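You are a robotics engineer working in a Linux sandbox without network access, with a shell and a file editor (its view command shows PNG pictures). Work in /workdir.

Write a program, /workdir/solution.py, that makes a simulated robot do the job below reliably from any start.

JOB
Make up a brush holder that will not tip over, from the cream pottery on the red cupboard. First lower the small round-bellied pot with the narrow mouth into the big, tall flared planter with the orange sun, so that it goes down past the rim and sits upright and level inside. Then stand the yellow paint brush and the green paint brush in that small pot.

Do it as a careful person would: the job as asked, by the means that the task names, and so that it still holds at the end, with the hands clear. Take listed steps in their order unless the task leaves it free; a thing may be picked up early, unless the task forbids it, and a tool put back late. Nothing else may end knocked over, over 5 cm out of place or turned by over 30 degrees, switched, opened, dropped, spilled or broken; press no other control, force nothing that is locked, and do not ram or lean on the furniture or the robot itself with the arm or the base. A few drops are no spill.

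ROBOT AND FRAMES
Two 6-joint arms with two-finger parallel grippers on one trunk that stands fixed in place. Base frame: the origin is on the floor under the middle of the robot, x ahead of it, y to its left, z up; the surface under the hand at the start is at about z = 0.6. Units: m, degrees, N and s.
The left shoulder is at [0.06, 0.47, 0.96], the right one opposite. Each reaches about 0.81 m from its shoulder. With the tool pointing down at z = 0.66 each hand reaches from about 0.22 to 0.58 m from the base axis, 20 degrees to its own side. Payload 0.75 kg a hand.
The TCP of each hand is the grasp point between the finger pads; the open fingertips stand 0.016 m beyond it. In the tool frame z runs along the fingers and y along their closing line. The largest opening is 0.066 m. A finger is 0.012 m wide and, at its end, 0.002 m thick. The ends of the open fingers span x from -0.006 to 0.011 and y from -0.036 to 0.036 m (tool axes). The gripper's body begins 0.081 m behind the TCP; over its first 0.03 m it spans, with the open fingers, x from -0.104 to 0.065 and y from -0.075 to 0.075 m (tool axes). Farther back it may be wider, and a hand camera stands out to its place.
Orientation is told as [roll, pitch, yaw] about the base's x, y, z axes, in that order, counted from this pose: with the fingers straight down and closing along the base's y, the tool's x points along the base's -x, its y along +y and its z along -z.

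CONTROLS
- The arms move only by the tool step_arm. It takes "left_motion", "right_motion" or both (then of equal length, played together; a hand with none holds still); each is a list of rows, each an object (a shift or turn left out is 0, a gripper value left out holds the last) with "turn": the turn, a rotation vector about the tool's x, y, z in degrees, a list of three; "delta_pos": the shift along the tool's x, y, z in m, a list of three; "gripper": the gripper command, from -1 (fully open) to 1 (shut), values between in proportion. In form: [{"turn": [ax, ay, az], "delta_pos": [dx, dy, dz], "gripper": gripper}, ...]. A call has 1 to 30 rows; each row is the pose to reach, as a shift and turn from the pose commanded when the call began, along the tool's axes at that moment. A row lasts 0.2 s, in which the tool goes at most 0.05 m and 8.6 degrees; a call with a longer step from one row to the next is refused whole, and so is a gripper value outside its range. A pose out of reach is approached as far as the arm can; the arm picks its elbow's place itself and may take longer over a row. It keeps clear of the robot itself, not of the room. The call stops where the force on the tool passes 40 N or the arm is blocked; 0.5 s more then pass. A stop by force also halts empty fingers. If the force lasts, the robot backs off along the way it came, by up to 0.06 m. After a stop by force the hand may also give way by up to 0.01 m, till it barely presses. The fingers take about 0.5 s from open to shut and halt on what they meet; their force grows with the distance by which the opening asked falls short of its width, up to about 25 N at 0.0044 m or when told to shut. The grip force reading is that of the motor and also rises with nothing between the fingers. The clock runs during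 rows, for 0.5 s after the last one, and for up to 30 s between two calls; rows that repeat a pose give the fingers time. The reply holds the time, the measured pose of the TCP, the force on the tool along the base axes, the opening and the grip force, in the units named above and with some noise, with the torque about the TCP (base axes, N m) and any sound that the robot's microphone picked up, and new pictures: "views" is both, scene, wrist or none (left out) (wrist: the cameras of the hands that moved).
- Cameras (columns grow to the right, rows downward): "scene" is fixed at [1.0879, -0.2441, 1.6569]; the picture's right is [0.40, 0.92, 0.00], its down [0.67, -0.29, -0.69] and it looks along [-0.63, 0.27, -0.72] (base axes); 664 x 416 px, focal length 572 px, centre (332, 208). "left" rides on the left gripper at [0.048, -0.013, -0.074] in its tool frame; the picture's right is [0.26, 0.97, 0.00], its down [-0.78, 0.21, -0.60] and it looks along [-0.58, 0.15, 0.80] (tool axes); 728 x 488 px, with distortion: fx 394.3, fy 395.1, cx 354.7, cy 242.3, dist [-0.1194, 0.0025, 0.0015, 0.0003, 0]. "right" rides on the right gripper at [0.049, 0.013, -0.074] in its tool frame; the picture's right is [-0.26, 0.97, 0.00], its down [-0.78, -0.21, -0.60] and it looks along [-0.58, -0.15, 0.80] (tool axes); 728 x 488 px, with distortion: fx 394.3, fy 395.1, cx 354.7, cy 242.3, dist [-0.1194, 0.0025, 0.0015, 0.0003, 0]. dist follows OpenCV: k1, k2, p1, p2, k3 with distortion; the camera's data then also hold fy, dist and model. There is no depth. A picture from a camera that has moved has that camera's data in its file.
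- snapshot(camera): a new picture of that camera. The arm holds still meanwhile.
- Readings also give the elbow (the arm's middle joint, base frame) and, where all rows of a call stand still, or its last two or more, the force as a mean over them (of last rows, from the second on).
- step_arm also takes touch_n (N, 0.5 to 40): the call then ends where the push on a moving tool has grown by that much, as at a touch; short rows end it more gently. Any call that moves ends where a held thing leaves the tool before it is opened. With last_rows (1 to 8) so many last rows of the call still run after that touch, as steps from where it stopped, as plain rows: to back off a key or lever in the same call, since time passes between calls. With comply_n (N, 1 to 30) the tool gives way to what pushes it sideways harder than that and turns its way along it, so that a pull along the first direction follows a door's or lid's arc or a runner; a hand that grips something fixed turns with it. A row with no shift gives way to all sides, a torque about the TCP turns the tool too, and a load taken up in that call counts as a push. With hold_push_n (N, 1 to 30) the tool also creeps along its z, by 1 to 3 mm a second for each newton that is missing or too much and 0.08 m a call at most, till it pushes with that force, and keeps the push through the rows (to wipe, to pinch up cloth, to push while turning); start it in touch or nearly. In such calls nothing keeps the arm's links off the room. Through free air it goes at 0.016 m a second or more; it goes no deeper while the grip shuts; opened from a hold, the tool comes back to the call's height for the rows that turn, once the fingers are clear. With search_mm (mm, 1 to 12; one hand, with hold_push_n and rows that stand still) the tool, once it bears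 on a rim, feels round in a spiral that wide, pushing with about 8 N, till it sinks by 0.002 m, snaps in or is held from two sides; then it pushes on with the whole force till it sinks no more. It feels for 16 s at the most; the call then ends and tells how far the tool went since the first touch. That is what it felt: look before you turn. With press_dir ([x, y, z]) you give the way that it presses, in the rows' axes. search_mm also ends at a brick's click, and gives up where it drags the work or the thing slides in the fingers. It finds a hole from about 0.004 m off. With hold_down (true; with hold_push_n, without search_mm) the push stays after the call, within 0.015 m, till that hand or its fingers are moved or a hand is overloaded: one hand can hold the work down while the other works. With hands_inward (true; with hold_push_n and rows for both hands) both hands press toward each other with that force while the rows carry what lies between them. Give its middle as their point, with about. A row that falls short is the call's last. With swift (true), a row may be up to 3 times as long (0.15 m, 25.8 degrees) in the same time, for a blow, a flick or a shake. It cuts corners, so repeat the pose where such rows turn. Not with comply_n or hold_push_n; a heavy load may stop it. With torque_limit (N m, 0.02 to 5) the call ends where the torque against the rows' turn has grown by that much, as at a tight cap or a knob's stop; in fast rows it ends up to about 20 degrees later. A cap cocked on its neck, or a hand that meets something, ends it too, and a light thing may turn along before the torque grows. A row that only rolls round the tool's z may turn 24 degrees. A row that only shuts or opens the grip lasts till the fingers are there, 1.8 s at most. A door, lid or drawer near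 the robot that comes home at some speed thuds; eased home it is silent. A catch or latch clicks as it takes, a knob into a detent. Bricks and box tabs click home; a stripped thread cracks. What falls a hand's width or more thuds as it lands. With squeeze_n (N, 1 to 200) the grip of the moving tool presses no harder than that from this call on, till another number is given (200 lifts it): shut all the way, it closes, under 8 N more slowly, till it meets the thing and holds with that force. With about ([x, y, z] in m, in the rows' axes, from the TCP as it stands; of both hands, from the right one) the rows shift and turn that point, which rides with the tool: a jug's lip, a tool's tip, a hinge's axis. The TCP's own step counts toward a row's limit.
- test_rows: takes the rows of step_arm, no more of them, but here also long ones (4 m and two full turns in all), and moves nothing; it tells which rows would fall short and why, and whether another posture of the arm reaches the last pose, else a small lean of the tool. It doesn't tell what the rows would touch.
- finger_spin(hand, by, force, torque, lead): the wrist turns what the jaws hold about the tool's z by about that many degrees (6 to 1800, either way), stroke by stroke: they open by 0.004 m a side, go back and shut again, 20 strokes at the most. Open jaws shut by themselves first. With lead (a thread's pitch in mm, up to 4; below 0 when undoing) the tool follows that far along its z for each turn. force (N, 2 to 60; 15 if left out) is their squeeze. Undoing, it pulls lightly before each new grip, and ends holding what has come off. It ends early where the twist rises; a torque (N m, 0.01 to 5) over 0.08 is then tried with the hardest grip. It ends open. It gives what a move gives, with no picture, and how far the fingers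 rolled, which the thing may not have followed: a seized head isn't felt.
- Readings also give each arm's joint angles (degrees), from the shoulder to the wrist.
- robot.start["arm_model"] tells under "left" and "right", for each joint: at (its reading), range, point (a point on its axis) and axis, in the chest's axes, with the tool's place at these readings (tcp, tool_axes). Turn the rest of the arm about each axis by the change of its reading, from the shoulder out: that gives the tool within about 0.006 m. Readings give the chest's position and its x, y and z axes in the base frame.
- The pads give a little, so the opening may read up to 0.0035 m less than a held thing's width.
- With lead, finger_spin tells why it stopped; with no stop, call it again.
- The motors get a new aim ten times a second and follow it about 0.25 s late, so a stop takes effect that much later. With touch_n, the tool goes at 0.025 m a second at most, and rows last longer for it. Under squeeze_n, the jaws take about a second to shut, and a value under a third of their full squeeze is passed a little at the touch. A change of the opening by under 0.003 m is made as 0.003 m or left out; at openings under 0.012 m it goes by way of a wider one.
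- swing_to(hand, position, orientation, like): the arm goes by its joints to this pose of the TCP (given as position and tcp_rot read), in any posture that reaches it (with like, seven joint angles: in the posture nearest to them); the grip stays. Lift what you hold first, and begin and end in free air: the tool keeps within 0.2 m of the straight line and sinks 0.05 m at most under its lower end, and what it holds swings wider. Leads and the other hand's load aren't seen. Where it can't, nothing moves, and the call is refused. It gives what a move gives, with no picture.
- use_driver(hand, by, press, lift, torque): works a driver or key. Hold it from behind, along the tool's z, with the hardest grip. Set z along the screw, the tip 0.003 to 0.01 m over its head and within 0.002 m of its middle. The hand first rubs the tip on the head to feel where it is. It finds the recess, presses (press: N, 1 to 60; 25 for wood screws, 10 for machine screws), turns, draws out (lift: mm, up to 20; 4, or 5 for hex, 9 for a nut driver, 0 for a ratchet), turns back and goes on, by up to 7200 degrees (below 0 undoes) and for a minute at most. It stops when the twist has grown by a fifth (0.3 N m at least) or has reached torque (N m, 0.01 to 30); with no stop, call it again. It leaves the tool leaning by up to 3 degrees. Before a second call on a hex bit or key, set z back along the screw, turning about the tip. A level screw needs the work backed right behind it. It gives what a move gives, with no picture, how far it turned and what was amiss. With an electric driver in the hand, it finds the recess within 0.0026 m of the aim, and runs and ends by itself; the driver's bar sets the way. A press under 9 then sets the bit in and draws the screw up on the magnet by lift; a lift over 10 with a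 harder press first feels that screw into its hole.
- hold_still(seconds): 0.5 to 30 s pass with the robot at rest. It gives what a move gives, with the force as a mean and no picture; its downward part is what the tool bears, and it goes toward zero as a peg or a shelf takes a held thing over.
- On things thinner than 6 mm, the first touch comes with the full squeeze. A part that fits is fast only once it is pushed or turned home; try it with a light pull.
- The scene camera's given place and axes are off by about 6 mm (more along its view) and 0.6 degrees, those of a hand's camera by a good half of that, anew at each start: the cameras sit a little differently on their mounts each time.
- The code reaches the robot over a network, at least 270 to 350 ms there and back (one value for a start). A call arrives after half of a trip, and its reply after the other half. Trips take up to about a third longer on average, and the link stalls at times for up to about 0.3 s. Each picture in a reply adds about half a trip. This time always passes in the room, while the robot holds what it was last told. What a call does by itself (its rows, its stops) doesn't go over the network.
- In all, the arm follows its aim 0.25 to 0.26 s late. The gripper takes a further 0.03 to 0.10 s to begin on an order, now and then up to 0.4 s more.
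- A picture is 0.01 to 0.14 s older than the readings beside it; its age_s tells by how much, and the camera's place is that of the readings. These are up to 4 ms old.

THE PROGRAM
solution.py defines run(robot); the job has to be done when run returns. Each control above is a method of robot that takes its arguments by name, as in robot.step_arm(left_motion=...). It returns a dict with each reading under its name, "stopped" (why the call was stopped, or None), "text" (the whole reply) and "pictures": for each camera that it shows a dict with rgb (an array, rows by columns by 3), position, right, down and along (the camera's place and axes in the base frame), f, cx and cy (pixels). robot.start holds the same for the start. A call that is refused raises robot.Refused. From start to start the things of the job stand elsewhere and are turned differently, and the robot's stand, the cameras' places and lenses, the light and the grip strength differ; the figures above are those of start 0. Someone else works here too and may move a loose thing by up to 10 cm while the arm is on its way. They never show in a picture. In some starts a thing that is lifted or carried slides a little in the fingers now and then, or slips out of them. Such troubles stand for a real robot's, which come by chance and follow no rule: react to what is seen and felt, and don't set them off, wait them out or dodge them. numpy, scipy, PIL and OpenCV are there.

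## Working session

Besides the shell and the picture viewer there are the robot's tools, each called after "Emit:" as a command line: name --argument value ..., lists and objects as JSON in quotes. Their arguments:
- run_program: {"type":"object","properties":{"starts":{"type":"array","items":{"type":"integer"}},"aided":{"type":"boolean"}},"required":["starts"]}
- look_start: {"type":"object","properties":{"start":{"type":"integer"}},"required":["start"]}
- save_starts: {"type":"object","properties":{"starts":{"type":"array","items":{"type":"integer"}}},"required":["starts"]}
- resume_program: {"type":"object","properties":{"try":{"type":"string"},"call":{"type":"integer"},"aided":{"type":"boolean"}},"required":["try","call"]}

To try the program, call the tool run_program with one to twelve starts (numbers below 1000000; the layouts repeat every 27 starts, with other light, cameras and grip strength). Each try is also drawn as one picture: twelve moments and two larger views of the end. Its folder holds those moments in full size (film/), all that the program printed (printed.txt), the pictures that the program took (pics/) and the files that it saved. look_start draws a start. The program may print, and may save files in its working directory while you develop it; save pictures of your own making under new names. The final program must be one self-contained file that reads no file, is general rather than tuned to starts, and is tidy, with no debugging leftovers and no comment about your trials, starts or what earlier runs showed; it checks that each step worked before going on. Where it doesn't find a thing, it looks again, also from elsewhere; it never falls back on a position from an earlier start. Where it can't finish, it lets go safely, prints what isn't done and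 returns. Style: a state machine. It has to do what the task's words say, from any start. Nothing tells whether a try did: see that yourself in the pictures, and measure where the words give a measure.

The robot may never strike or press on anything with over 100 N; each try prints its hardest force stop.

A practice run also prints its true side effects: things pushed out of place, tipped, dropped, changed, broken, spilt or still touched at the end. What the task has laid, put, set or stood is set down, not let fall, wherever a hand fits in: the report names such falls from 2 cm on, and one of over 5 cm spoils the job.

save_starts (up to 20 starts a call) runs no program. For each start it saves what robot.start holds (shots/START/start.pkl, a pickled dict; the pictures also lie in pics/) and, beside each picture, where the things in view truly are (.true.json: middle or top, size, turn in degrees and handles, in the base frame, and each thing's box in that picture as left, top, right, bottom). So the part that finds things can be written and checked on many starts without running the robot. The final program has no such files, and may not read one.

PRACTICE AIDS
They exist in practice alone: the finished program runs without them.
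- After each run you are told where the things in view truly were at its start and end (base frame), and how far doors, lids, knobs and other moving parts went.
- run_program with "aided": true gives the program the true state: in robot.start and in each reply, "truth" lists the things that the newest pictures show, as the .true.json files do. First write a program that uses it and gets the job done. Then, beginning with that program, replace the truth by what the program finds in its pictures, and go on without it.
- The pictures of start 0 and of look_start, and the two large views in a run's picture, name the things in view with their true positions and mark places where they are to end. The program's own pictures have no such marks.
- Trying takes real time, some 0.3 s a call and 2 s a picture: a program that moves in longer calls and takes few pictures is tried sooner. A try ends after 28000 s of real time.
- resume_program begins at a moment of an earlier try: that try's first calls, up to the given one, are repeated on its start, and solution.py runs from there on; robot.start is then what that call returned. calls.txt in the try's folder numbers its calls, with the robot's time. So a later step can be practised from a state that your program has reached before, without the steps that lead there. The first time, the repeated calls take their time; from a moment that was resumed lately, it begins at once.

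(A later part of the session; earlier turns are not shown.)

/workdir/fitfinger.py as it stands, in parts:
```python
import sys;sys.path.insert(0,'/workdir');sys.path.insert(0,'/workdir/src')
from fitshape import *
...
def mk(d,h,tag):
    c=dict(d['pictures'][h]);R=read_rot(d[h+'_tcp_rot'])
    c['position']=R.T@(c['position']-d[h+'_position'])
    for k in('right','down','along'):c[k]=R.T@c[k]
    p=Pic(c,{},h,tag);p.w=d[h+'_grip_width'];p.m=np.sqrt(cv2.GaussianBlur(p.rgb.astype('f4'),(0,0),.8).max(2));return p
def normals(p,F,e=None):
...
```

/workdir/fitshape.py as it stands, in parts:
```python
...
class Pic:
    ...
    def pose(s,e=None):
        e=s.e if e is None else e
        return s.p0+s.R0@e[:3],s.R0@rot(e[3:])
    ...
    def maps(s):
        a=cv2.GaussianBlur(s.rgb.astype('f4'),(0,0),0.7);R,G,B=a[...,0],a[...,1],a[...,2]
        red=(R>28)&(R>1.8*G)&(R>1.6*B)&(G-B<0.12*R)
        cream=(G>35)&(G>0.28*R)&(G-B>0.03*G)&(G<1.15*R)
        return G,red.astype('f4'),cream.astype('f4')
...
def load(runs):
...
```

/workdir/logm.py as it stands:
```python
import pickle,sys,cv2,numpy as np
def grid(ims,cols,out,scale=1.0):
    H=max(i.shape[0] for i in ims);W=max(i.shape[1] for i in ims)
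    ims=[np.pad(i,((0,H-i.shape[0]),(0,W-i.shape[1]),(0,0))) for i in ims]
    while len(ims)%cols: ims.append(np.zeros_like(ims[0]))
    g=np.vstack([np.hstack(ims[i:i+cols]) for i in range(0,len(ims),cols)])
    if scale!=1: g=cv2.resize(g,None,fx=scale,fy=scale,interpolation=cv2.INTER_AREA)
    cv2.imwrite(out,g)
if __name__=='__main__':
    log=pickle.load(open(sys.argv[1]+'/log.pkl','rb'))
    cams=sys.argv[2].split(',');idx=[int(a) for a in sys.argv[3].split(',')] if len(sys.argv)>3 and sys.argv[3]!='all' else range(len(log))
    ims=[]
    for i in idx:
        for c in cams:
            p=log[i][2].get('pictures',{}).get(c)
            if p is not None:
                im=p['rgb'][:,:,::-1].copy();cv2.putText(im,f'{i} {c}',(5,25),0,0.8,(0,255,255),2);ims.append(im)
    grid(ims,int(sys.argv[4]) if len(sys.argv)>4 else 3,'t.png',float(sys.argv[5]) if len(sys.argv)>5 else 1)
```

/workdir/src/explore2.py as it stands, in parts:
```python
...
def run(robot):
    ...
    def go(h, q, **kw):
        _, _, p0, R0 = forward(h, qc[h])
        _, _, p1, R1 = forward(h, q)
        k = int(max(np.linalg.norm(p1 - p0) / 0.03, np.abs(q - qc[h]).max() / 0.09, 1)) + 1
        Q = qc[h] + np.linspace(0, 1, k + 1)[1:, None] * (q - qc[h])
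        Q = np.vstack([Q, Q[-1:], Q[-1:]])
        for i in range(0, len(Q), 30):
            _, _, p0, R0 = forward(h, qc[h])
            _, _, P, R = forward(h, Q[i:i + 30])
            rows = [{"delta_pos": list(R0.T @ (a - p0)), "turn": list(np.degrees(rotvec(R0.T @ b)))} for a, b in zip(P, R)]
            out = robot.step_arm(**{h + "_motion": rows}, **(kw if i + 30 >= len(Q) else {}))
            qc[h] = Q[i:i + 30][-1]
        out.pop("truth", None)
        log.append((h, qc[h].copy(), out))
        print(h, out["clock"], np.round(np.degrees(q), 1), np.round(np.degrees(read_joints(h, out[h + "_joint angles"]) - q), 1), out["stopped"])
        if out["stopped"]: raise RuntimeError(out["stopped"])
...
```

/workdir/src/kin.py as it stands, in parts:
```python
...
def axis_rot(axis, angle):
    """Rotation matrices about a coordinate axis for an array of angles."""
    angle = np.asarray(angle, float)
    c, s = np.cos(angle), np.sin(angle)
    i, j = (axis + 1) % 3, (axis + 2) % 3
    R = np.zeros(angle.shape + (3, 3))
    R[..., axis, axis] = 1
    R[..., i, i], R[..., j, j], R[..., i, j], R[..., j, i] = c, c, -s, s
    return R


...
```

View /workdir/t.png

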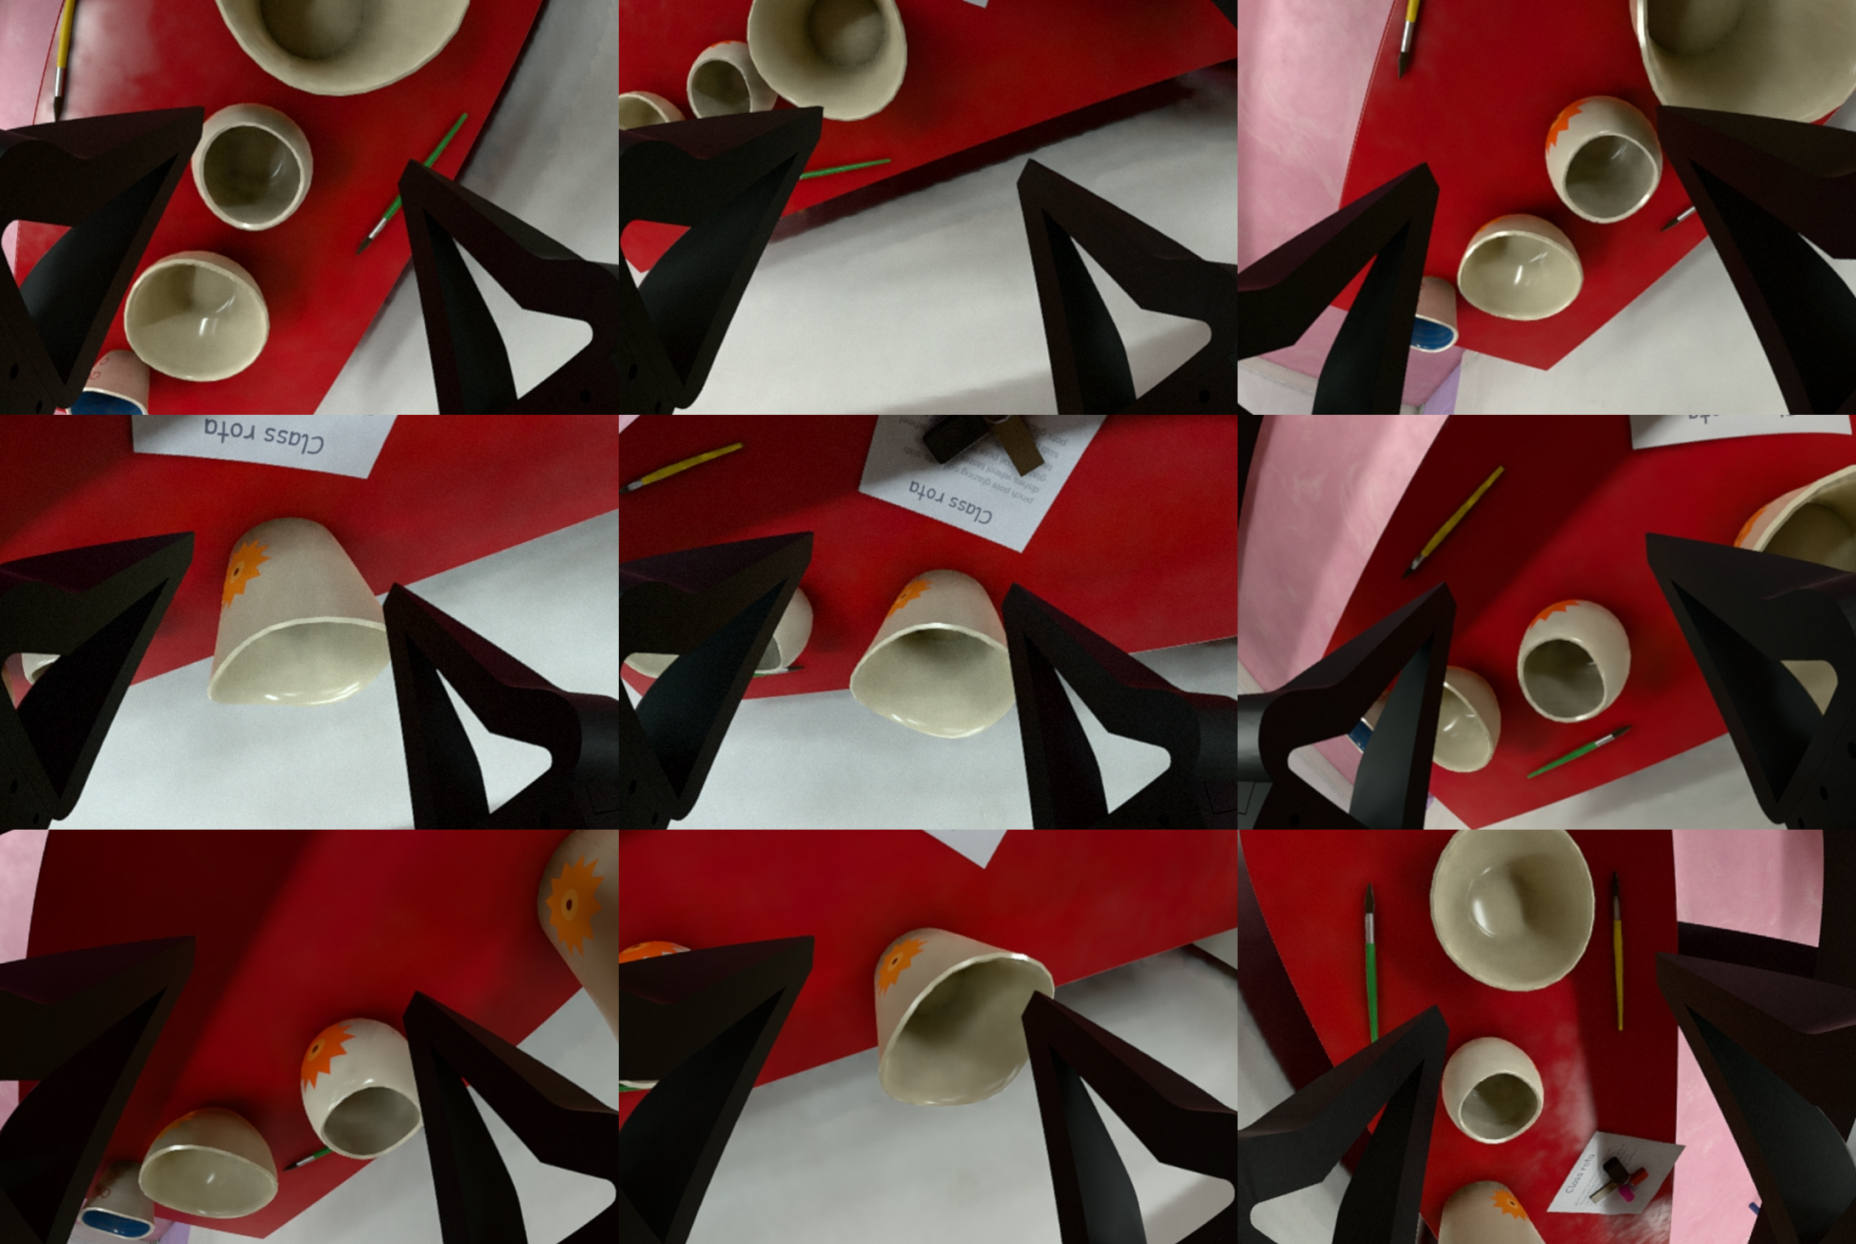

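```bash
cd /workdir; mkdir -p old; mv src/explore*.py src/coll0.py old/; cp src/kin.py old/kin.py; sed -i "s#/workdir/src#/workdir/old#g" fitshape.py fitfinger.py
cat > src/a_kin.py <<'EOF'
"""Builds a brush holder: the small pot goes into the planter, then both brushes into the pot.

The cameras are tied to the arms by a Kalman filter that matches outlines of the known shapes.
A sampling planner picks hand, grip and path, and a state machine runs the job.
"""
from collections import namedtuple

import cv2
import numpy as np
from scipy.spatial.transform import Rotation

# ---------------------------------------------------------------- geometry and kinematics

HANDS = ("left", "right")
UP = np.array([0.0, 0.0, 1.0])
DOWN_POSE = np.diag([-1.0, 1.0, -1.0])
DEG = np.pi / 180

SHOULDER = {"left": np.array([0.06, 0.47, 0.96]), "right": np.array([0.06, -0.47, 0.96])}
UPPER, UPPER_BEND, FORE, HAND = 0.30585, 11.227 * DEG, 0.30, 0.1998
FLANGE = np.array([[0.0, 0, 1], [0, 1, 0], [-1, 0, 0]])
FULL_OPEN = 0.066


def unit(v):
    v = np.asarray(v, float)
    return v / (length(v)[..., None] + 1e-12)


def length(v):
    return np.sqrt(np.sum(np.square(v), -1))


def rot(vec):
    vec = np.asarray(vec, float)
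    return Rotation.from_rotvec(vec.reshape(-1, 3)).as_matrix().reshape(vec.shape + (3,))


def rotvec(R):
    return Rotation.from_matrix(R.reshape(-1, 3, 3)).as_rotvec().reshape(R.shape[:-1])


def axis_rot(axis, angle):
    """Rotation matrices about a coordinate axis for an array of angles."""
    angle = np.asarray(angle, float)
    c, s = np.cos(angle), np.sin(angle)
    i, j = (axis + 1) % 3, (axis + 2) % 3
    R = np.zeros(angle.shape + (3, 3))
    R[..., axis, axis] = 1
    R[..., i, i], R[..., j, j], R[..., i, j], R[..., j, i] = c, c, -s, s
    return R


def heading(angle):
    angle = np.asarray(angle, float)
    return np.stack([np.cos(angle), np.sin(angle), np.zeros_like(angle)], -1)


def grid(*axes):
    """All combinations of the given values, one flat array for each axis."""
    return [a.ravel() for a in np.meshgrid(*axes, indexing="ij")]


class Pose:
    """A rigid pose, or an array of them that broadcasts like any numpy array."""

    def __init__(self, p, R):
        p, R = np.asarray(p, float), np.asarray(R, float)
        self.shape = np.broadcast_shapes(p.shape[:-1], R.shape[:-2])
        self.p, self.R = np.broadcast_to(p, self.shape + (3,)), np.broadcast_to(R, self.shape + (3, 3))

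    def __getitem__(self, index):
        return Pose(self.p[index], self.R[index])

    def __matmul__(self, other):
        return Pose(self.p + (self.R @ other.p[..., None])[..., 0], self.R @ other.R)

    def inv(self):
        Rt = np.swapaxes(self.R, -1, -2)
        return Pose(-(Rt @ self.p[..., None])[..., 0], Rt)

    def apply(self, points):
        return self.p[..., None, :] + points @ np.swapaxes(self.R, -1, -2)

    def shifted(self, offset):
        return Pose(self.p + offset, self.R)

    def toward(self, other, share):
        share = np.asarray(share, float)[..., None]
        return Pose(self.p + share * (other.p - self.p), rot(share * rotvec(other.R @ self.R.T)) @ self.R)

    @property
    def axis(self):
        return self.R[..., 2]


def forward(hand, q):
    """Elbow, wrist and tool pose for joint vectors of any leading shape."""
    q = np.asarray(q, float)
    Rz = axis_rot(2, q[..., 0])
    elbow = SHOULDER[hand] + UPPER * (Rz @ axis_rot(1, q[..., 1] + UPPER_BEND))[..., 2]
    Rf = Rz @ axis_rot(1, q[..., 1] + q[..., 2])
    wrist = elbow + FORE * Rf[..., 0]
    R = Rf @ axis_rot(0, q[..., 3]) @ axis_rot(1, q[..., 4]) @ axis_rot(0, q[..., 5]) @ FLANGE
    return elbow, wrist, Pose(wrist + HAND * R[..., 2], R)


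def tool_at(hand, q):
    return forward(hand, q)[2]


def inverse(hand, pose):
    """Elbow-up, wrist-down joint vectors for tool poses; NaN where a pose is out of reach."""
    w = pose.p - HAND * pose.axis - SHOULDER[hand]
    q0 = np.arctan2(w[..., 1], w[..., 0])
    r = np.hypot(w[..., 0], w[..., 1])
    d = np.hypot(r, w[..., 2])
    with np.errstate(invalid="ignore"):
        a = np.arccos((UPPER ** 2 + d ** 2 - FORE ** 2) / (2 * UPPER * d))
        b = np.arccos((FORE ** 2 + d ** 2 - UPPER ** 2) / (2 * FORE * d))
    rise = np.arctan2(w[..., 2], r)
    q1 = np.pi / 2 - rise - a - UPPER_BEND
    q2 = b - rise - q1
    M = np.swapaxes(axis_rot(2, q0) @ axis_rot(1, q1 + q2), -1, -2) @ pose.R @ FLANGE.T
    q4 = np.arccos(np.clip(M[..., 0, 0], -1, 1))
    q3 = np.arctan2(M[..., 1, 0], -M[..., 2, 0])
    q5 = np.arctan2(M[..., 0, 1], M[..., 0, 2])
    return np.stack([q0, q1, q2, q3, q4, q5], -1)


Reading = namedtuple("Reading", "q pose width")


def read_arm(hand, reply):
    R = Rotation.from_euler("xyz", reply[hand + "_tcp_rot"], degrees=True).as_matrix() @ DOWN_POSE
    a, s = reply[hand + "_joint angles"], -1 if hand == "left" else 1
    q = np.radians([s * a[0], a[1], a[3] - 90, s * a[4], a[5], s * a[6]])
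    return Reading(q, Pose(reply[hand + "_position"], R), reply[hand + "_grip_width"])
EOF
rm src/kin.py
cat > src/b_view.py <<'EOF'


# ---------------------------------------------------------------- pictures

def sample(image, u, outside=0.0):
    """Bilinear lookup of an image at pixel positions of any shape."""
    h, w = image.shape
    x, y = np.nan_to_num(u[..., 0], nan=-9), np.nan_to_num(u[..., 1], nan=-9)
    inside = (x >= 0) & (y >= 0) & (x < w - 1) & (y < h - 1)
    x, y = np.where(inside, x, 0), np.where(inside, y, 0)
    i, j = y.astype(int), x.astype(int)
    a, b, flat, k = y - i, x - j, image.ravel(), i * w + j
    value = (1 - a) * ((1 - b) * flat[k] + b * flat[k + 1]) + a * ((1 - b) * flat[k + w] + b * flat[k + w + 1])
    return np.where(inside, value, outside)


def ramp(value, low, high):
    return np.clip((value - low) / (high - low), 0, 1)


class View:
    """One picture with its camera data, the arms' readings and its colour maps."""

    def __init__(self, camera, picture, readings):
        self.camera, self.readings = camera, dict(readings)
        u, _, v = np.linalg.svd(np.stack([picture["right"], picture["down"], picture["along"]], 1))
        self.given = Pose(picture["position"], u @ v)
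        self.f = np.array([picture["f"], picture.get("fy", picture["f"])])
        self.centre = np.array([picture["cx"], picture["cy"]]) - 0.5
        self.dist = picture.get("dist", np.zeros(5))
        self.size = np.array(picture["rgb"].shape[1::-1])
        R, G, B = cv2.split(cv2.GaussianBlur(picture["rgb"].astype("f4"), (0, 0), 0.7))
        peak = np.maximum(np.maximum(R, G), B)
        paint = (G - B) / (peak + 12)
        self.maps = {
            "light": G,
            "shade": np.sqrt(peak),
            "dark": peak < 32,
            "red": (R > 28) & (R > 1.8 * G) & (R > 1.6 * B) & (G - B < 0.12 * R),
            "cream": (G > 35) & (G > 0.28 * R) & (G - B > 0.03 * G) & (G < 1.15 * R),
            "blue": (B > 30) & (B > 1.6 * R) & (B > G),
            "yellow": np.clip(paint, 0, 1) * ramp(G / (R + 1), 1.25, 1.05),
            "green": np.clip((G - np.maximum(B, 0.7 * R)) / (peak + 12), 0, 1) * ramp(G / (R + 1), 0.95, 1.15),
        }
        self.maps = {name: image.astype("f4") for name, image in self.maps.items()}

    def at(self, name, u, blur=0, outside=0.0):
        if blur and (name, blur) not in self.maps:
            self.maps[name, blur] = cv2.GaussianBlur(self.maps[name], (0, 0), blur)
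        return sample(self.maps[(name, blur) if blur else name], u, outside)

    def pixels(self, points):
        """Pixel positions of points in the camera's frame."""
        x = points[..., :2] / np.maximum(points[..., 2:], 1e-3)
        r2 = np.minimum((x * x).sum(-1, keepdims=True), 2.4)
        k, a, b = self.dist, x[..., :1], x[..., 1:]
        skew = np.concatenate([2 * k[2] * a * b + k[3] * (r2 + 2 * a * a),
                               k[2] * (r2 + 2 * b * b) + 2 * k[3] * a * b], -1)
        return (x * (1 + k[0] * r2 + k[1] * r2 * r2) + np.where(r2 < 2.4, skew, 0)) * self.f + self.centre

    def shows(self, u, border=3):
        return np.all((u > border) & (u < self.size - 1 - border), -1)

    def profile(self, name, u, normal, steps):
        return self.at(name, u[:, None] + steps[..., None] * normal[:, None])


def best_step(score, steps, reach, floor):
    """Where each row of scores peaks within its reach, and whether the peak counts."""
    score = np.where(np.abs(steps) <= reach[:, None] + 0.5, score, 0)
    weighted = score * (1 - 0.4 * np.square(steps / (reach[:, None] + 0.5)))
    rows, j = np.arange(len(score)), np.clip(weighted.argmax(1), 1, len(steps) - 2)
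    before, peak, after = score[rows, j - 1], score[rows, j], score[rows, j + 1]
    fine = np.clip(0.5 * (before - after) / np.minimum(before - 2 * peak + after, -1e-6), -1, 1)
    offset = steps[j] + fine * (steps[1] - steps[0])
    return offset, (peak > floor) & (np.abs(offset) < reach)
EOF
python3 - <<'EOF'
import pickle,numpy as np
SH,_=pickle.load(open('/workdir/shape.pkl','rb'));K=11
for n in SH:
    w=SH[n]
    print(n,round(w[K]*1e3,1),np.round(w[:K]*1e3,1).tolist(),np.round(w[K+1:K+9]*100,1).tolist(),np.round(w[K+9:K+17]*100,1).tolist(),np.round(w[K+17:]*1000,1).tolist())
EOF
```

```text
pot 79.6 [30.1, 33.7, 38.3, 42.6, 45.9, 47.3, 47.2, 45.1, 41.9, 36.3, 39.0] [-2.8, -2.2, 1.6, 0.5, -0.6, 1.9, -0.9, 0.3] [-2.2, -0.2, -0.3, 2.8, 2.2, 0.8, -0.2, 0.1] [-0.6, -0.2, -0.6, 0.5, -1.4, 1.4, 0.2, -0.2]
planter 109.6 [50.0, 50.9, 53.0, 54.9, 57.5, 60.4, 63.3, 66.2, 68.5, 69.6, 71.1] [1.2, 0.2, 0.0, -0.4, 0.5, 0.2, 0.1, 0.1] [-0.7, 0.6, 3.0, 0.0, -0.9, -2.6, -0.8, 0.3] [1.4, -0.5, 1.8, -0.2, -3.0, -2.0, 0.4, -0.2]
bowl 67.9 [33.6, 37.1, 41.6, 46.6, 52.5, 57.9, 61.4, 63.6, 64.9, 63.8, 65.1] [-2.8, 3.0, -2.3, 0.9, -0.4, 1.4, 1.5, 0.3] [-3.2, -0.6, 2.1, 2.9, 2.1, 0.2, -0.6, 0.1] [0.1, 0.3, -0.7, 0.2, -1.5, -1.3, 0.4, 0.0]
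cup 65.7 [31.9, 32.1, 32.7, 33.9, 35.3, 37.1, 38.8, 40.6, 41.9, 43.7, 43.4] [-3.9, -0.1, 2.1, -1.0, -0.9, 0.0, 0.1, -0.3] [-5.4, 0.6, 2.3, -3.3, 1.4, 1.1, -2.1, -0.6] [-1.2, 0.2, -1.6, -0.5, -1.6, 0.2, 1.2, 0.3]
```

```bash
cd /workdir; cat > src/c_things.py <<'EOF'


# ---------------------------------------------------------------- the things and how they look

TOP = 0.6                          # height of the cupboard's top
TOP_DEPTH = 0.40
SHELF_Z = (0.995, 1.021)           # the shelf begins above the top's back edge
WALL_GAP = 0.145                   # from the back edge to the wall
BEAM_FRONT, BEAM_Z, BEAM_SIDE = 0.183, (0.775, 0.833), 0.595
WALL, FLOOR = 0.005, 0.007         # thickness of the pottery

# A feature is a set of points on a thing, each with the direction in which the picture is searched.
# `bend` tells how they move with the thing's shape terms; `respond` scores shifted positions.
Feature = namedtuple("Feature", "points bend normal respond floor")


class Thing:
    """Something with a pose in the base frame or, while it is held, in a hand's frame."""

    def __init__(self, name):
        self.name = name
        self.pose = None
        self.hand = None

    @property
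    def known(self):
        return self.pose is not None


class Vessel(Thing):
    """Hand-made pottery: a body of revolution with a few harmonics of unknown phase on it."""

    LEVELS = np.array([0, .05, .12, .22, .35, .5, .65, .8, .92, .98, 1])
    AROUND = np.arange(48) * 2 * np.pi / 48

    def __init__(self, name, height, radii, foot_waves, lip_waves, rim_waves):
        super().__init__(name)
        self.height, self.radii = height / 1000, np.array(radii) / 1000
        self.zs, self.radius, self.mouth = self.LEVELS * self.height, self.radii.max(), self.radii[-1] - WALL
        t = np.r_[self.LEVELS, 1][:, None, None]
        radii, out = np.r_[self.radii, self.mouth][:, None, None], heading(self.AROUND)
        self.rings = radii * out + t * self.height * UP
        swell = ((1 - t) * self.harmonics(foot_waves) + t * self.harmonics(lip_waves)) / 100
        self.bends = (radii * out)[..., None] * swell[:, :, None] \
            + UP[:, None] * (t * t * self.harmonics(rim_waves) / 1000)[:, :, None]
        self.gaps = self.gap_table()

    def harmonics(self, waves):
        columns = []
        for k, (a, b) in enumerate(np.reshape(waves, (4, 2)), 1):
            c, s = np.cos(k * self.AROUND), np.sin(k * self.AROUND)
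            columns += [a * c + b * s, a * s - b * c]
        return np.stack(columns, -1)

    def gap_table(self):
        """Distance to the wall by radius (columns) and height (rows), in millimetre steps."""
        z = np.arange(0.002, self.height - 0.001, 0.001)
        wall = np.c_[np.interp(z, self.zs, self.radii) - WALL / 2, z]
        floor = np.c_[np.arange(0, self.radii[0], 0.001), np.full(len(np.arange(0, self.radii[0], 0.001)), FLOOR / 2)]
        free = np.ones((300, 200), "u1")
        for r, h in np.vstack([wall, floor]):
            free[int(round(1000 * h)) + 80, int(round(1000 * r))] = 0
        return cv2.distanceTransform(free, cv2.DIST_L2, cv2.DIST_MASK_PRECISE) / 1000 - 0.0035

    def gap(self, local):
        """Distance of points in the vessel's frame from its wall."""
        r, z = 1000 * np.hypot(local[..., 0], local[..., 1]), 1000 * local[..., 2] + 80
        return self.gaps[np.clip(z + 0.5, 0, 299).astype(int), np.minimum(r + 0.5, 199).astype(int)]

    def spheres(self):
        ring = heading(np.arange(12) * np.pi / 6)
        levels = np.arange(0.012, self.height, 0.02)
        centres = [(np.interp(z, self.zs, self.radii) - 0.011) * ring + z * UP for z in levels]
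        return np.vstack(centres), np.full(12 * len(levels), 0.012)

    def hides(self, local, eye, margin):
        """Whether the wall lies between the eye and points, all in the vessel's frame."""
        rise = eye[2] - local[:, 2:]
        t = (self.zs - local[:, 2:]) / np.where(np.abs(rise) < 1e-6, 1e-6, rise)
        r = length(local[:, None, :2] + t[..., None] * (eye[:2] - local[:, None, :2]))
        inside = (local[:, 2] < self.height) & (length(local[:, :2]) < np.interp(local[:, 2], self.zs, self.radii))
        crosses = (t > 0) & (t < 1) & (r < self.radii + margin)
        through_mouth = crosses[:, -1] & (r[:, -1] < self.mouth - margin) & (local[:, 2] > 0)
        return np.where(inside, ~through_mouth, crosses.any(1))

    def outline(self, view, seen, waves, spacing=5):
        """Points along the silhouette, their shape terms and outward directions in the picture."""
        mesh, bends = self.rings[:-1].reshape(-1, 3), self.bends[:-1].reshape(-1, 3, 8)
        points = seen.apply(mesh + bends @ waves)
        flat = points[:, :2] / np.maximum(points[:, 2:], 0.01)
        a = cv2.convexHull(flat.astype("f4"), returnPoints=False)[:, 0]
        b = np.roll(a, -1)
        sides = length(flat[b] - flat[a]) * view.f[0]
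        run = np.r_[0, np.cumsum(sides)]
        count = int(np.clip(run[-1] / spacing, 24, 140))
        t = (np.arange(count) + 0.5) / count * run[-1]
        i = np.searchsorted(run, t) - 1
        f = ((t - run[i]) / sides[i])[:, None]
        local = mesh[a[i]] * (1 - f) + mesh[b[i]] * f
        bend = bends[a[i]] * (1 - f[..., None]) + bends[b[i]] * f[..., None]
        return local, bend, ring_normals(view.pixels(seen.apply(local + bend @ waves)))

    def features(self, view, seen, waves):
        def silhouette(at, _):
            return (at("light", -1) - at("light", 1)) * at("cream", -2.5) * at("red", 3.5) * at("red", 5) / 40

        def lip(at, _):
            bright, dim = at("light", 1.2), at("light", -1.2)
            return 4 * (bright - dim) / (bright + 10) * at("cream", 1.5) * (1 - at("dark", -3)) * (1 - at("red", -3))

        found = [Feature(*self.outline(view, seen, waves), silhouette, 0.3)]
        if self.name == "pot":
            ring, bend = self.rings[-1], self.bends[-1]
            found.append(Feature(ring, bend, ring_normals(view.pixels(seen.apply(ring + bend @ waves))), lip, 0.25))
        return found

    def probes(self, view, seen, waves):
        """Points that must show the vessel's colour, a little inside its silhouette."""
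        local, bend, _ = self.outline(view, seen, waves, spacing=12)
        inset = 0.003 + 2 * seen.p[2] / view.f[0]
        local = local + bend @ waves
        return local + inset * unit(UP * self.height / 2 - local)

    def colour(self, view, u):
        return np.maximum(view.at("cream", u), view.at("blue", u) if self.name == "cup" else 0)


def ring_normals(u):
    step = np.roll(u, -1, 0) - np.roll(u, 1, 0)
    normal = unit(np.c_[step[:, 1], -step[:, 0]])
    return normal if ((u - u.mean(0)) * normal).sum() > 0 else -normal


class Brush(Thing):
    """A paint brush; its z axis runs from the handle's end to the bristles."""

    LENGTH, HANDLE, FERRULE, RADIUS = 0.18, 0.129, 0.155, 0.004
    STATIONS = np.linspace(0.008, 0.122, 16)

    def thickness(self, s):
        return np.interp(s, [0, 0.10, self.HANDLE], [0.0023, 0.0042, 0.0038])

    def spheres(self):
        return np.linspace(0.003, self.LENGTH - 0.003, 16)[:, None] * UP, np.full(16, self.RADIUS)

    def gap(self, local):
        along = local[..., 2] - np.clip(local[..., 2], 0, self.LENGTH)
        return np.sqrt(local[..., 0] ** 2 + local[..., 1] ** 2 + along ** 2) - self.RADIUS

    def features(self, view, seen, waves):
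        def across(at, scale):
            half = self.thickness(self.STATIONS)[:, None] * scale
            core = np.mean([at(self.name, k * half) for k in np.linspace(-1, 1, 7)], 0)
            return 3 * (core - np.maximum(at(self.name, -1.3 * half - 2), at(self.name, 1.3 * half + 2)))

        def ends(at, scale):
            beyond = np.maximum(at("dark", 2 + 0.002 * scale), at("dark", 2 + 0.005 * scale))
            fall = at(self.name, -1.5) - at(self.name, 1.5)
            return 3 * fall * ramp(at(self.name, -1.5) - 1.5 * at(self.name, 3 + 0.004 * scale), 0, 0.1) * (1 - beyond)

        def tangents(points):
            return unit(view.pixels(seen.apply(points + 0.001 * UP)) - view.pixels(seen.apply(points)))

        line, tips = self.STATIONS[:, None] * UP, np.array([0, self.HANDLE])[:, None] * UP
        return [Feature(line, None, tangents(line)[:, ::-1] * [1, -1], across, 0.3),
                Feature(tips, None, tangents(tips) * [[-1], [1]], ends, 0.3)]

    def probes(self, view, seen, waves):
        return self.STATIONS[:, None] * UP

    def colour(self, view, u):
        return ramp(view.at(self.name, u), 0.2, 0.35)


class Fingers(Thing):
    """A hand's own fingers, whose edges tell how its camera sits on the mount."""

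    CORNERS = np.array([[13.7, 15.6, -14], [7.6, 0.4, 18], [-2.1, 0, 16.8], [-12.9, 2.9, -14]]) / 1000
    SIDES = (np.linspace(0.35, 0.95, 10), np.linspace(0.25, 0.75, 5), np.linspace(0.08, 0.95, 12))

    def __init__(self, hand):
        super().__init__(hand + " fingers")
        self.hand, self.pose = hand, Pose(np.zeros(3), np.eye(3))

    def features(self, view, seen, waves):
        def edge(at, _):
            return np.minimum((at("shade", 1.5) - at("shade", -1.5)) / 3, 1.5) * (at("shade", -2) < 8)

        points, normals = [], []
        for side in (-1, 1):
            corners = (self.CORNERS + [0, view.readings[self.hand].width / 2, 0]) * [1, side, 1]
            for a, b, t in zip(corners, corners[1:], self.SIDES):
                points.append(a + t[:, None] * (b - a))
                along = unit(view.pixels(seen.apply(points[-1] + 0.01 * (b - a))) - view.pixels(seen.apply(points[-1])))
                normals.append(along[:, ::-1] * [-side, side])
        return [Feature(np.vstack(points), None, np.vstack(normals), edge, 0.3)]


def make_things():
    things = [
        Vessel("pot", 79.6, [30.1, 33.7, 38.3, 42.6, 45.9, 47.3, 47.2, 45.1, 41.9, 39.8, 39.0],
               [-2.8, -2.2, 1.6, 0.5, -0.6, 1.9, -0.9, 0.3], [-2.2, -0.2, -0.3, 2.8, 2.2, 0.8, -0.2, 0.1],
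               [-0.6, -0.2, -0.6, 0.5, -1.4, 1.4, 0.2, -0.2]),
        Vessel("planter", 109.6, [50.0, 50.9, 53.0, 54.9, 57.5, 60.4, 63.3, 66.2, 68.5, 69.6, 71.1],
               [1.2, 0.2, 0.0, -0.4, 0.5, 0.2, 0.1, 0.1], [-0.7, 0.6, 3.0, 0.0, -0.9, -2.6, -0.8, 0.3],
               [1.4, -0.5, 1.8, -0.2, -3.0, -2.0, 0.4, -0.2]),
        Vessel("bowl", 67.9, [33.6, 37.1, 41.6, 46.6, 52.5, 57.9, 61.4, 63.6, 64.9, 65.0, 65.1],
               [-2.8, 3.0, -2.3, 0.9, -0.4, 1.4, 1.5, 0.3], [-3.2, -0.6, 2.1, 2.9, 2.1, 0.2, -0.6, 0.1],
               [0.1, 0.3, -0.7, 0.2, -1.5, -1.3, 0.4, 0.0]),
        Vessel("cup", 65.7, [31.9, 32.1, 32.7, 33.9, 35.3, 37.1, 38.8, 40.6, 41.9, 43.2, 43.4],
               [-3.9, -0.1, 2.1, -1.0, -0.9, 0.0, 0.1, -0.3], [-5.4, 0.6, 2.3, -3.3, 1.4, 1.1, -2.1, -0.6],
               [-1.2, 0.2, -1.6, -0.5, -1.6, 0.2, 1.2, 0.3]),
        Brush("yellow"), Brush("green")]
    return {thing.name: thing for thing in things}
EOF
cat > src/d_world.py <<'EOF'


# ---------------------------------------------------------------- the estimate of the world

DRIFT = np.r_[[0.002] * 3, [0.45 * DEG] * 3]   # part of a tool's error that changes with the posture


class World:
    """Kalman filter over the errors of the cameras and arms and over the poses of the things."""

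    def __init__(self):
        self.things = make_things()
        self.fingers = {hand: Fingers(hand) for hand in HANDS}
        self.readings = {}
        self.back = None               # the top's back edge: its normal and its distance
        self.random = np.random.default_rng(0)
        spreads = {"scene": np.r_[0.003, 0.003, 0.010, [0.4 * DEG] * 3]}
        for hand in HANDS:
            spreads[hand, "joints"] = np.array([1, 0.7, 1, 1.5, 2.5, 4]) * DEG
            spreads[hand, "mount"] = np.r_[0.0025, 0.0025, 0.005, [0.3 * DEG] * 3]
            spreads[hand, "offset"] = np.full(3, 0.002)
            spreads[hand, "drift"] = DRIFT
        for name in self.things:
            spreads[name] = np.zeros(6)
            spreads[name, "waves"] = np.full(8 if isinstance(self.things[name], Vessel) else 0, 0.7)
        ends = np.cumsum([len(s) for s in spreads.values()])
        self.at = {key: slice(end - len(s), end) for (key, s), end in zip(spreads.items(), ends)}
        self.P = np.diag(np.concatenate(list(spreads.values())) ** 2)
        self.x = np.zeros(len(self.P))
        self.x[self.at["scene"]][2] = 0.006

    # poses for the estimate, or for a batch of states X

    def error(self, key, X=None):
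        e = (self.x if X is None else X)[..., self.at[key]]
        return Pose(e[..., :3], rot(e[..., 3:]))

    def tool(self, hand, reading=None, X=None):
        """Where the tool truly is when the motors give this reading."""
        X, reading = self.x if X is None else X, reading or self.readings[hand]
        bent = tool_at(hand, reading.q + X[..., self.at[hand, "joints"]])
        pose = bent @ tool_at(hand, reading.q).inv() @ reading.pose
        drift = self.error((hand, "drift"), X)
        return Pose(pose.p + drift.p, drift.R @ pose.R) @ Pose(X[..., self.at[hand, "offset"]], np.eye(3))

    def joints(self, hand):
        return inverse(hand, self.tool(hand))

    def motor_joints(self, hand, q):
        """What the motors have to read for the arm to stand at the true joint vectors q."""
        pose = tool_at(hand, q) @ Pose(-self.x[self.at[hand, "offset"]], np.eye(3))
        drift = self.error((hand, "drift"))
        exact = inverse(hand, Pose(pose.p - drift.p, drift.R.T @ pose.R))
        return np.where(np.abs(exact - q).max(-1, keepdims=True) < 0.3, exact, q) - self.x[self.at[hand, "joints"]]

    def camera(self, view, X=None):
        if view.camera == "scene":
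            return view.given @ self.error("scene", X)
        reading = view.readings[view.camera]
        mount = reading.pose.inv() @ view.given @ self.error((view.camera, "mount"), X)
        return self.tool(view.camera, reading, X) @ mount

    def local(self, thing, X=None):
        """A thing's pose in the frame of what carries it."""
        if thing.name not in self.at:
            return thing.pose
        e = self.error(thing.name, X)
        return Pose(thing.pose.p + e.p, e.R @ thing.pose.R)

    def where(self, thing, view=None, X=None):
        if thing.hand is None:
            return self.local(thing, X)
        return self.tool(thing.hand, view and view.readings[thing.hand], X) @ self.local(thing, X)

    def waves(self, thing, X=None):
        return (self.x if X is None else X)[..., self.at.get((thing.name, "waves"), slice(0))]

    def vessels(self):
        return [t for t in self.things.values() if t.known and isinstance(t, Vessel)]

    # changes of the world

    def reset(self, key, covariance):
        block = self.at[key]
        self.x[block], self.P[block], self.P[:, block] = 0, 0, 0
        self.P[block, block] = covariance

    def put(self, thing, pose, shift, turn, hand=None, pivot=None):
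        """Sets a thing's pose with fresh spreads of position and of rotation about a pivot."""
        thing.pose, thing.hand = pose, hand
        self.reset(thing.name, 0)
        self.loosen(thing, shift, turn, pivot)

    def loosen(self, thing, shift, turn=(0, 0, 0), pivot=None):
        """Widens the spread of a pose; `shift` and `turn` are spreads by axis or rows of directions."""
        shift, turn = (np.diag(a) if np.ndim(a) == 1 else np.array(a) for a in (shift, turn))
        arm = np.zeros(3) if pivot is None else self.local(thing).p - pivot
        modes = np.block([[shift, 0 * shift], [np.cross(turn, arm), turn]])
        self.P[self.at[thing.name], self.at[thing.name]] += modes.T @ modes

    def put_on_top(self, thing, pose, spread):
        if isinstance(thing, Vessel):
            self.put(thing, Pose(np.r_[pose.p[:2], TOP], np.eye(3)), [spread, spread, 0], [0, 0, 0])
            self.reset((thing.name, "waves"), np.eye(8) / 2)
        else:
            middle = pose.p + pose.axis * Brush.LENGTH / 2
            pose = lying(middle, np.arctan2(pose.axis[1], pose.axis[0]))
            self.put(thing, pose, [spread, spread, 0.0003], [0, 0, 10 * spread], pivot=np.r_[middle[:2], pose.p[2]])

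    def note_reading(self, hand, reading):
        moved = length(reading.q - self.readings[hand].q) if hand in self.readings else 0
        self.readings[hand] = reading
        self.redraw(hand, moved / 0.8)

    def redraw(self, hand, amount):
        """Lets the posture-bound part of a tool's error fade and be renewed."""
        block, keep = self.at[hand, "drift"], np.exp(-amount)
        self.x[block] *= keep
        self.P[block] *= keep
        self.P[:, block] *= keep
        self.P[block, block] += (1 - keep ** 2) * np.diag(DRIFT ** 2)

    # what a picture can show

    def hidden(self, points, eye, view=None, but=None, margin=0.003):
        """Whether the beam, the shelf or a vessel lies between the eye and points in the base frame."""
        def level(z):
            t = (z - points[:, 2]) / (eye[2] - points[:, 2] + 1e-9)
            return points + t[:, None] * (eye - points), (t > 0) & (t < 1)

        covered = np.zeros(len(points), bool)
        for z in BEAM_Z:
            p, between = level(z)
            covered |= between & (p[:, 0] < BEAM_FRONT + margin) & (np.abs(p[:, 1]) < BEAM_SIDE)
        if self.back:
            p, between = level(SHELF_Z[1])
            covered |= between & (p @ self.back[0] > self.back[1] - 0.01)
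        for vessel in self.vessels():
            if vessel is not but:
                into = self.where(vessel, view).inv()
                covered |= vessel.hides(into.apply(points), into.apply(eye[None])[0], margin)
        return covered

    def visible(self, view, thing, points, X=None):
        """Pixel positions of a thing's points, which of them are in plain view, and pixels per metre."""
        camera, points = self.camera(view, X), self.where(thing, view, X).apply(points)
        ahead = camera.inv().apply(points)
        u = view.pixels(ahead)
        ok = view.shows(u) & (ahead[:, 2] > 0.03)
        if not isinstance(thing, Fingers):
            ok &= ~self.hidden(points, camera.p, view, but=thing)
        return u, ok, view.f[0] / np.maximum(ahead[:, 2:], 0.03)

    def evidence(self, view, thing):
        """How many of a thing's probe points show its colour, show the bare top, and could be seen."""
        seen = self.camera(view).inv() @ self.where(thing, view)
        if seen.p[2] < 0.02 and isinstance(thing, Vessel):
            return 0, 0, 0
        probes = thing.probes(view, seen, self.waves(thing))
        u, ok, _ = self.visible(view, thing, probes)
        colour = thing.colour(view, u)
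        counts = colour, view.at("red", u) * (1 - colour), 1 - view.at("dark", u) * (1 - colour)
        return tuple(float(c[ok].sum()) / len(probes) for c in counts)

    # the filter's update

    def project(self, view, thing, feature, X):
        points = feature.points
        if feature.bend is not None:
            points = points + np.einsum("nik,...k->...ni", feature.bend, self.waves(thing, X))
        return view.pixels((self.camera(view, X).inv() @ self.where(thing, view, X)).apply(points))

    def gather(self, view, things, x):
        """The features that this state puts in the picture, with their pixels and Jacobians."""
        found, X = [], x + 1e-6 * np.eye(len(x))
        for thing in things:
            seen, waves = self.camera(view, x).inv() @ self.where(thing, view, x), self.waves(thing, x)
            if seen.p[2] < 0.02 and isinstance(thing, Vessel):
                continue
            for feature in thing.features(view, seen, waves):
                points = feature.points if feature.bend is None else feature.points + feature.bend @ waves
                u, ok, scale = self.visible(view, thing, points, x)
                if ok.any():
                    J = ((self.project(view, thing, feature, X) - u) * feature.normal).sum(-1).T / 1e-6
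                    found.append((thing, feature, u, ok, scale, J))
        return found

    def align(self, view, things, root):
        """A first guess by random search, for pictures that may lie many pixels off the estimate."""
        x, modes = self.x, root.T
        for blur in (5, 3, 2):
            found = self.gather(view, things, x)
            if not found:
                break
            X = x + self.random.standard_normal((700, len(modes))) @ modes
            score = np.zeros(len(X))
            for thing, feature, _, ok, scale, _ in found:
                u, step = self.project(view, thing, feature, X), 1.5 * blur * feature.normal
                if isinstance(thing, Fingers):
                    match = np.clip(view.at("shade", u + step, blur) - view.at("shade", u - step, blur), -2, 3) / 3
                elif isinstance(thing, Brush):
                    match = 2 * view.at(thing.name, u, blur) * np.maximum(1, blur / (0.003 * scale[:, 0]))
                else:
                    match = view.at("cream", u - step, blur) * view.at("red", u + step, blur)
                score += match[:, ok].sum(1)
            best = X[np.argsort(-score)[:25]]
            x = best[:8].mean(0)
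            modes = np.vstack([(best - x) / 6, 0.2 * root.T])
        return x

    def update(self, view, things):
        """Fits the estimate to a picture; returns the share of each thing's features that matched."""
        values, vectors = np.linalg.eigh(self.P)
        root = vectors * np.sqrt(np.maximum(values, 0))
        x, spread, matched = self.x, root, {}
        doubt = [length(J[ok] @ root) for _, _, _, ok, _, J in self.gather(view, things, x)]
        if not doubt:
            return matched
        if np.median(np.concatenate(doubt)) > 4:
            x = self.align(view, things, root)
        for span in (14, 9, 6, 4, 3):
            rows = []
            for thing, feature, u, ok, scale, J in self.gather(view, things, x):
                reach = np.minimum(3 + 3 * length(J @ root), np.clip(3 * length(J @ spread), span, 25))
                steps = np.arange(-np.ceil(reach[ok].max()) - 1, reach[ok].max() + 2, 0.5)
                score = feature.respond(lambda name, by: view.profile(name, u, feature.normal, steps + by), scale)
                offset, good = best_step(score, steps, reach, feature.floor)
                good &= ok
                noise = np.hypot(0.5, (0.0002 if isinstance(thing, Fingers) else 0.0005) * scale[good, 0])
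                if len(ok) == 2:
                    noise = 2.5 * noise
                rows.append((thing, ok.sum(), J[good], offset[good], noise, np.maximum(2 * noise, reach[good] / 4)))
            if not sum(len(row[3]) for row in rows):
                return matched
            J, offset, noise, soft = (np.concatenate([row[k] for row in rows]) for k in range(2, 6))
            shared = np.concatenate([np.full(len(row[3]), max(1, len(row[3]) / 10)) for row in rows])
            A, target, residual = J @ root, offset + J @ (x - self.x), offset
            for k in (2, 1, 1, 1):
                weight = 1 / (shared * noise ** 2 * (1 + (residual / (k * soft)) ** 2) ** 2)
                information = np.eye(len(x)) + A.T @ (A * weight[:, None])
                z = np.linalg.solve(information, A.T @ (weight * target))
                residual = target - A @ z
            x, spread = self.x + root @ z, root @ np.linalg.cholesky(np.linalg.inv(information))
        self.x, self.P = x, spread @ spread.T
        fits = np.split(np.abs(residual) < 2 * noise + 0.5, np.cumsum([len(row[3]) for row in rows]))
        for (thing, count, *_), fit in zip(rows, fits):
            matched[thing.name] = matched.get(thing.name, 0) + np.array([fit.sum(), count])
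        return matched


def lying(middle, angle):
    """Poses of a brush that lies on the top, by its middle and the heading of its bristles."""
    R = axis_rot(2, angle) @ axis_rot(1, np.pi / 2)
    return Pose(middle * [1, 1, 0] + (TOP + Brush.RADIUS) * UP - R[..., 2] * Brush.LENGTH / 2, R)
EOF
```

```text
(no output)
```

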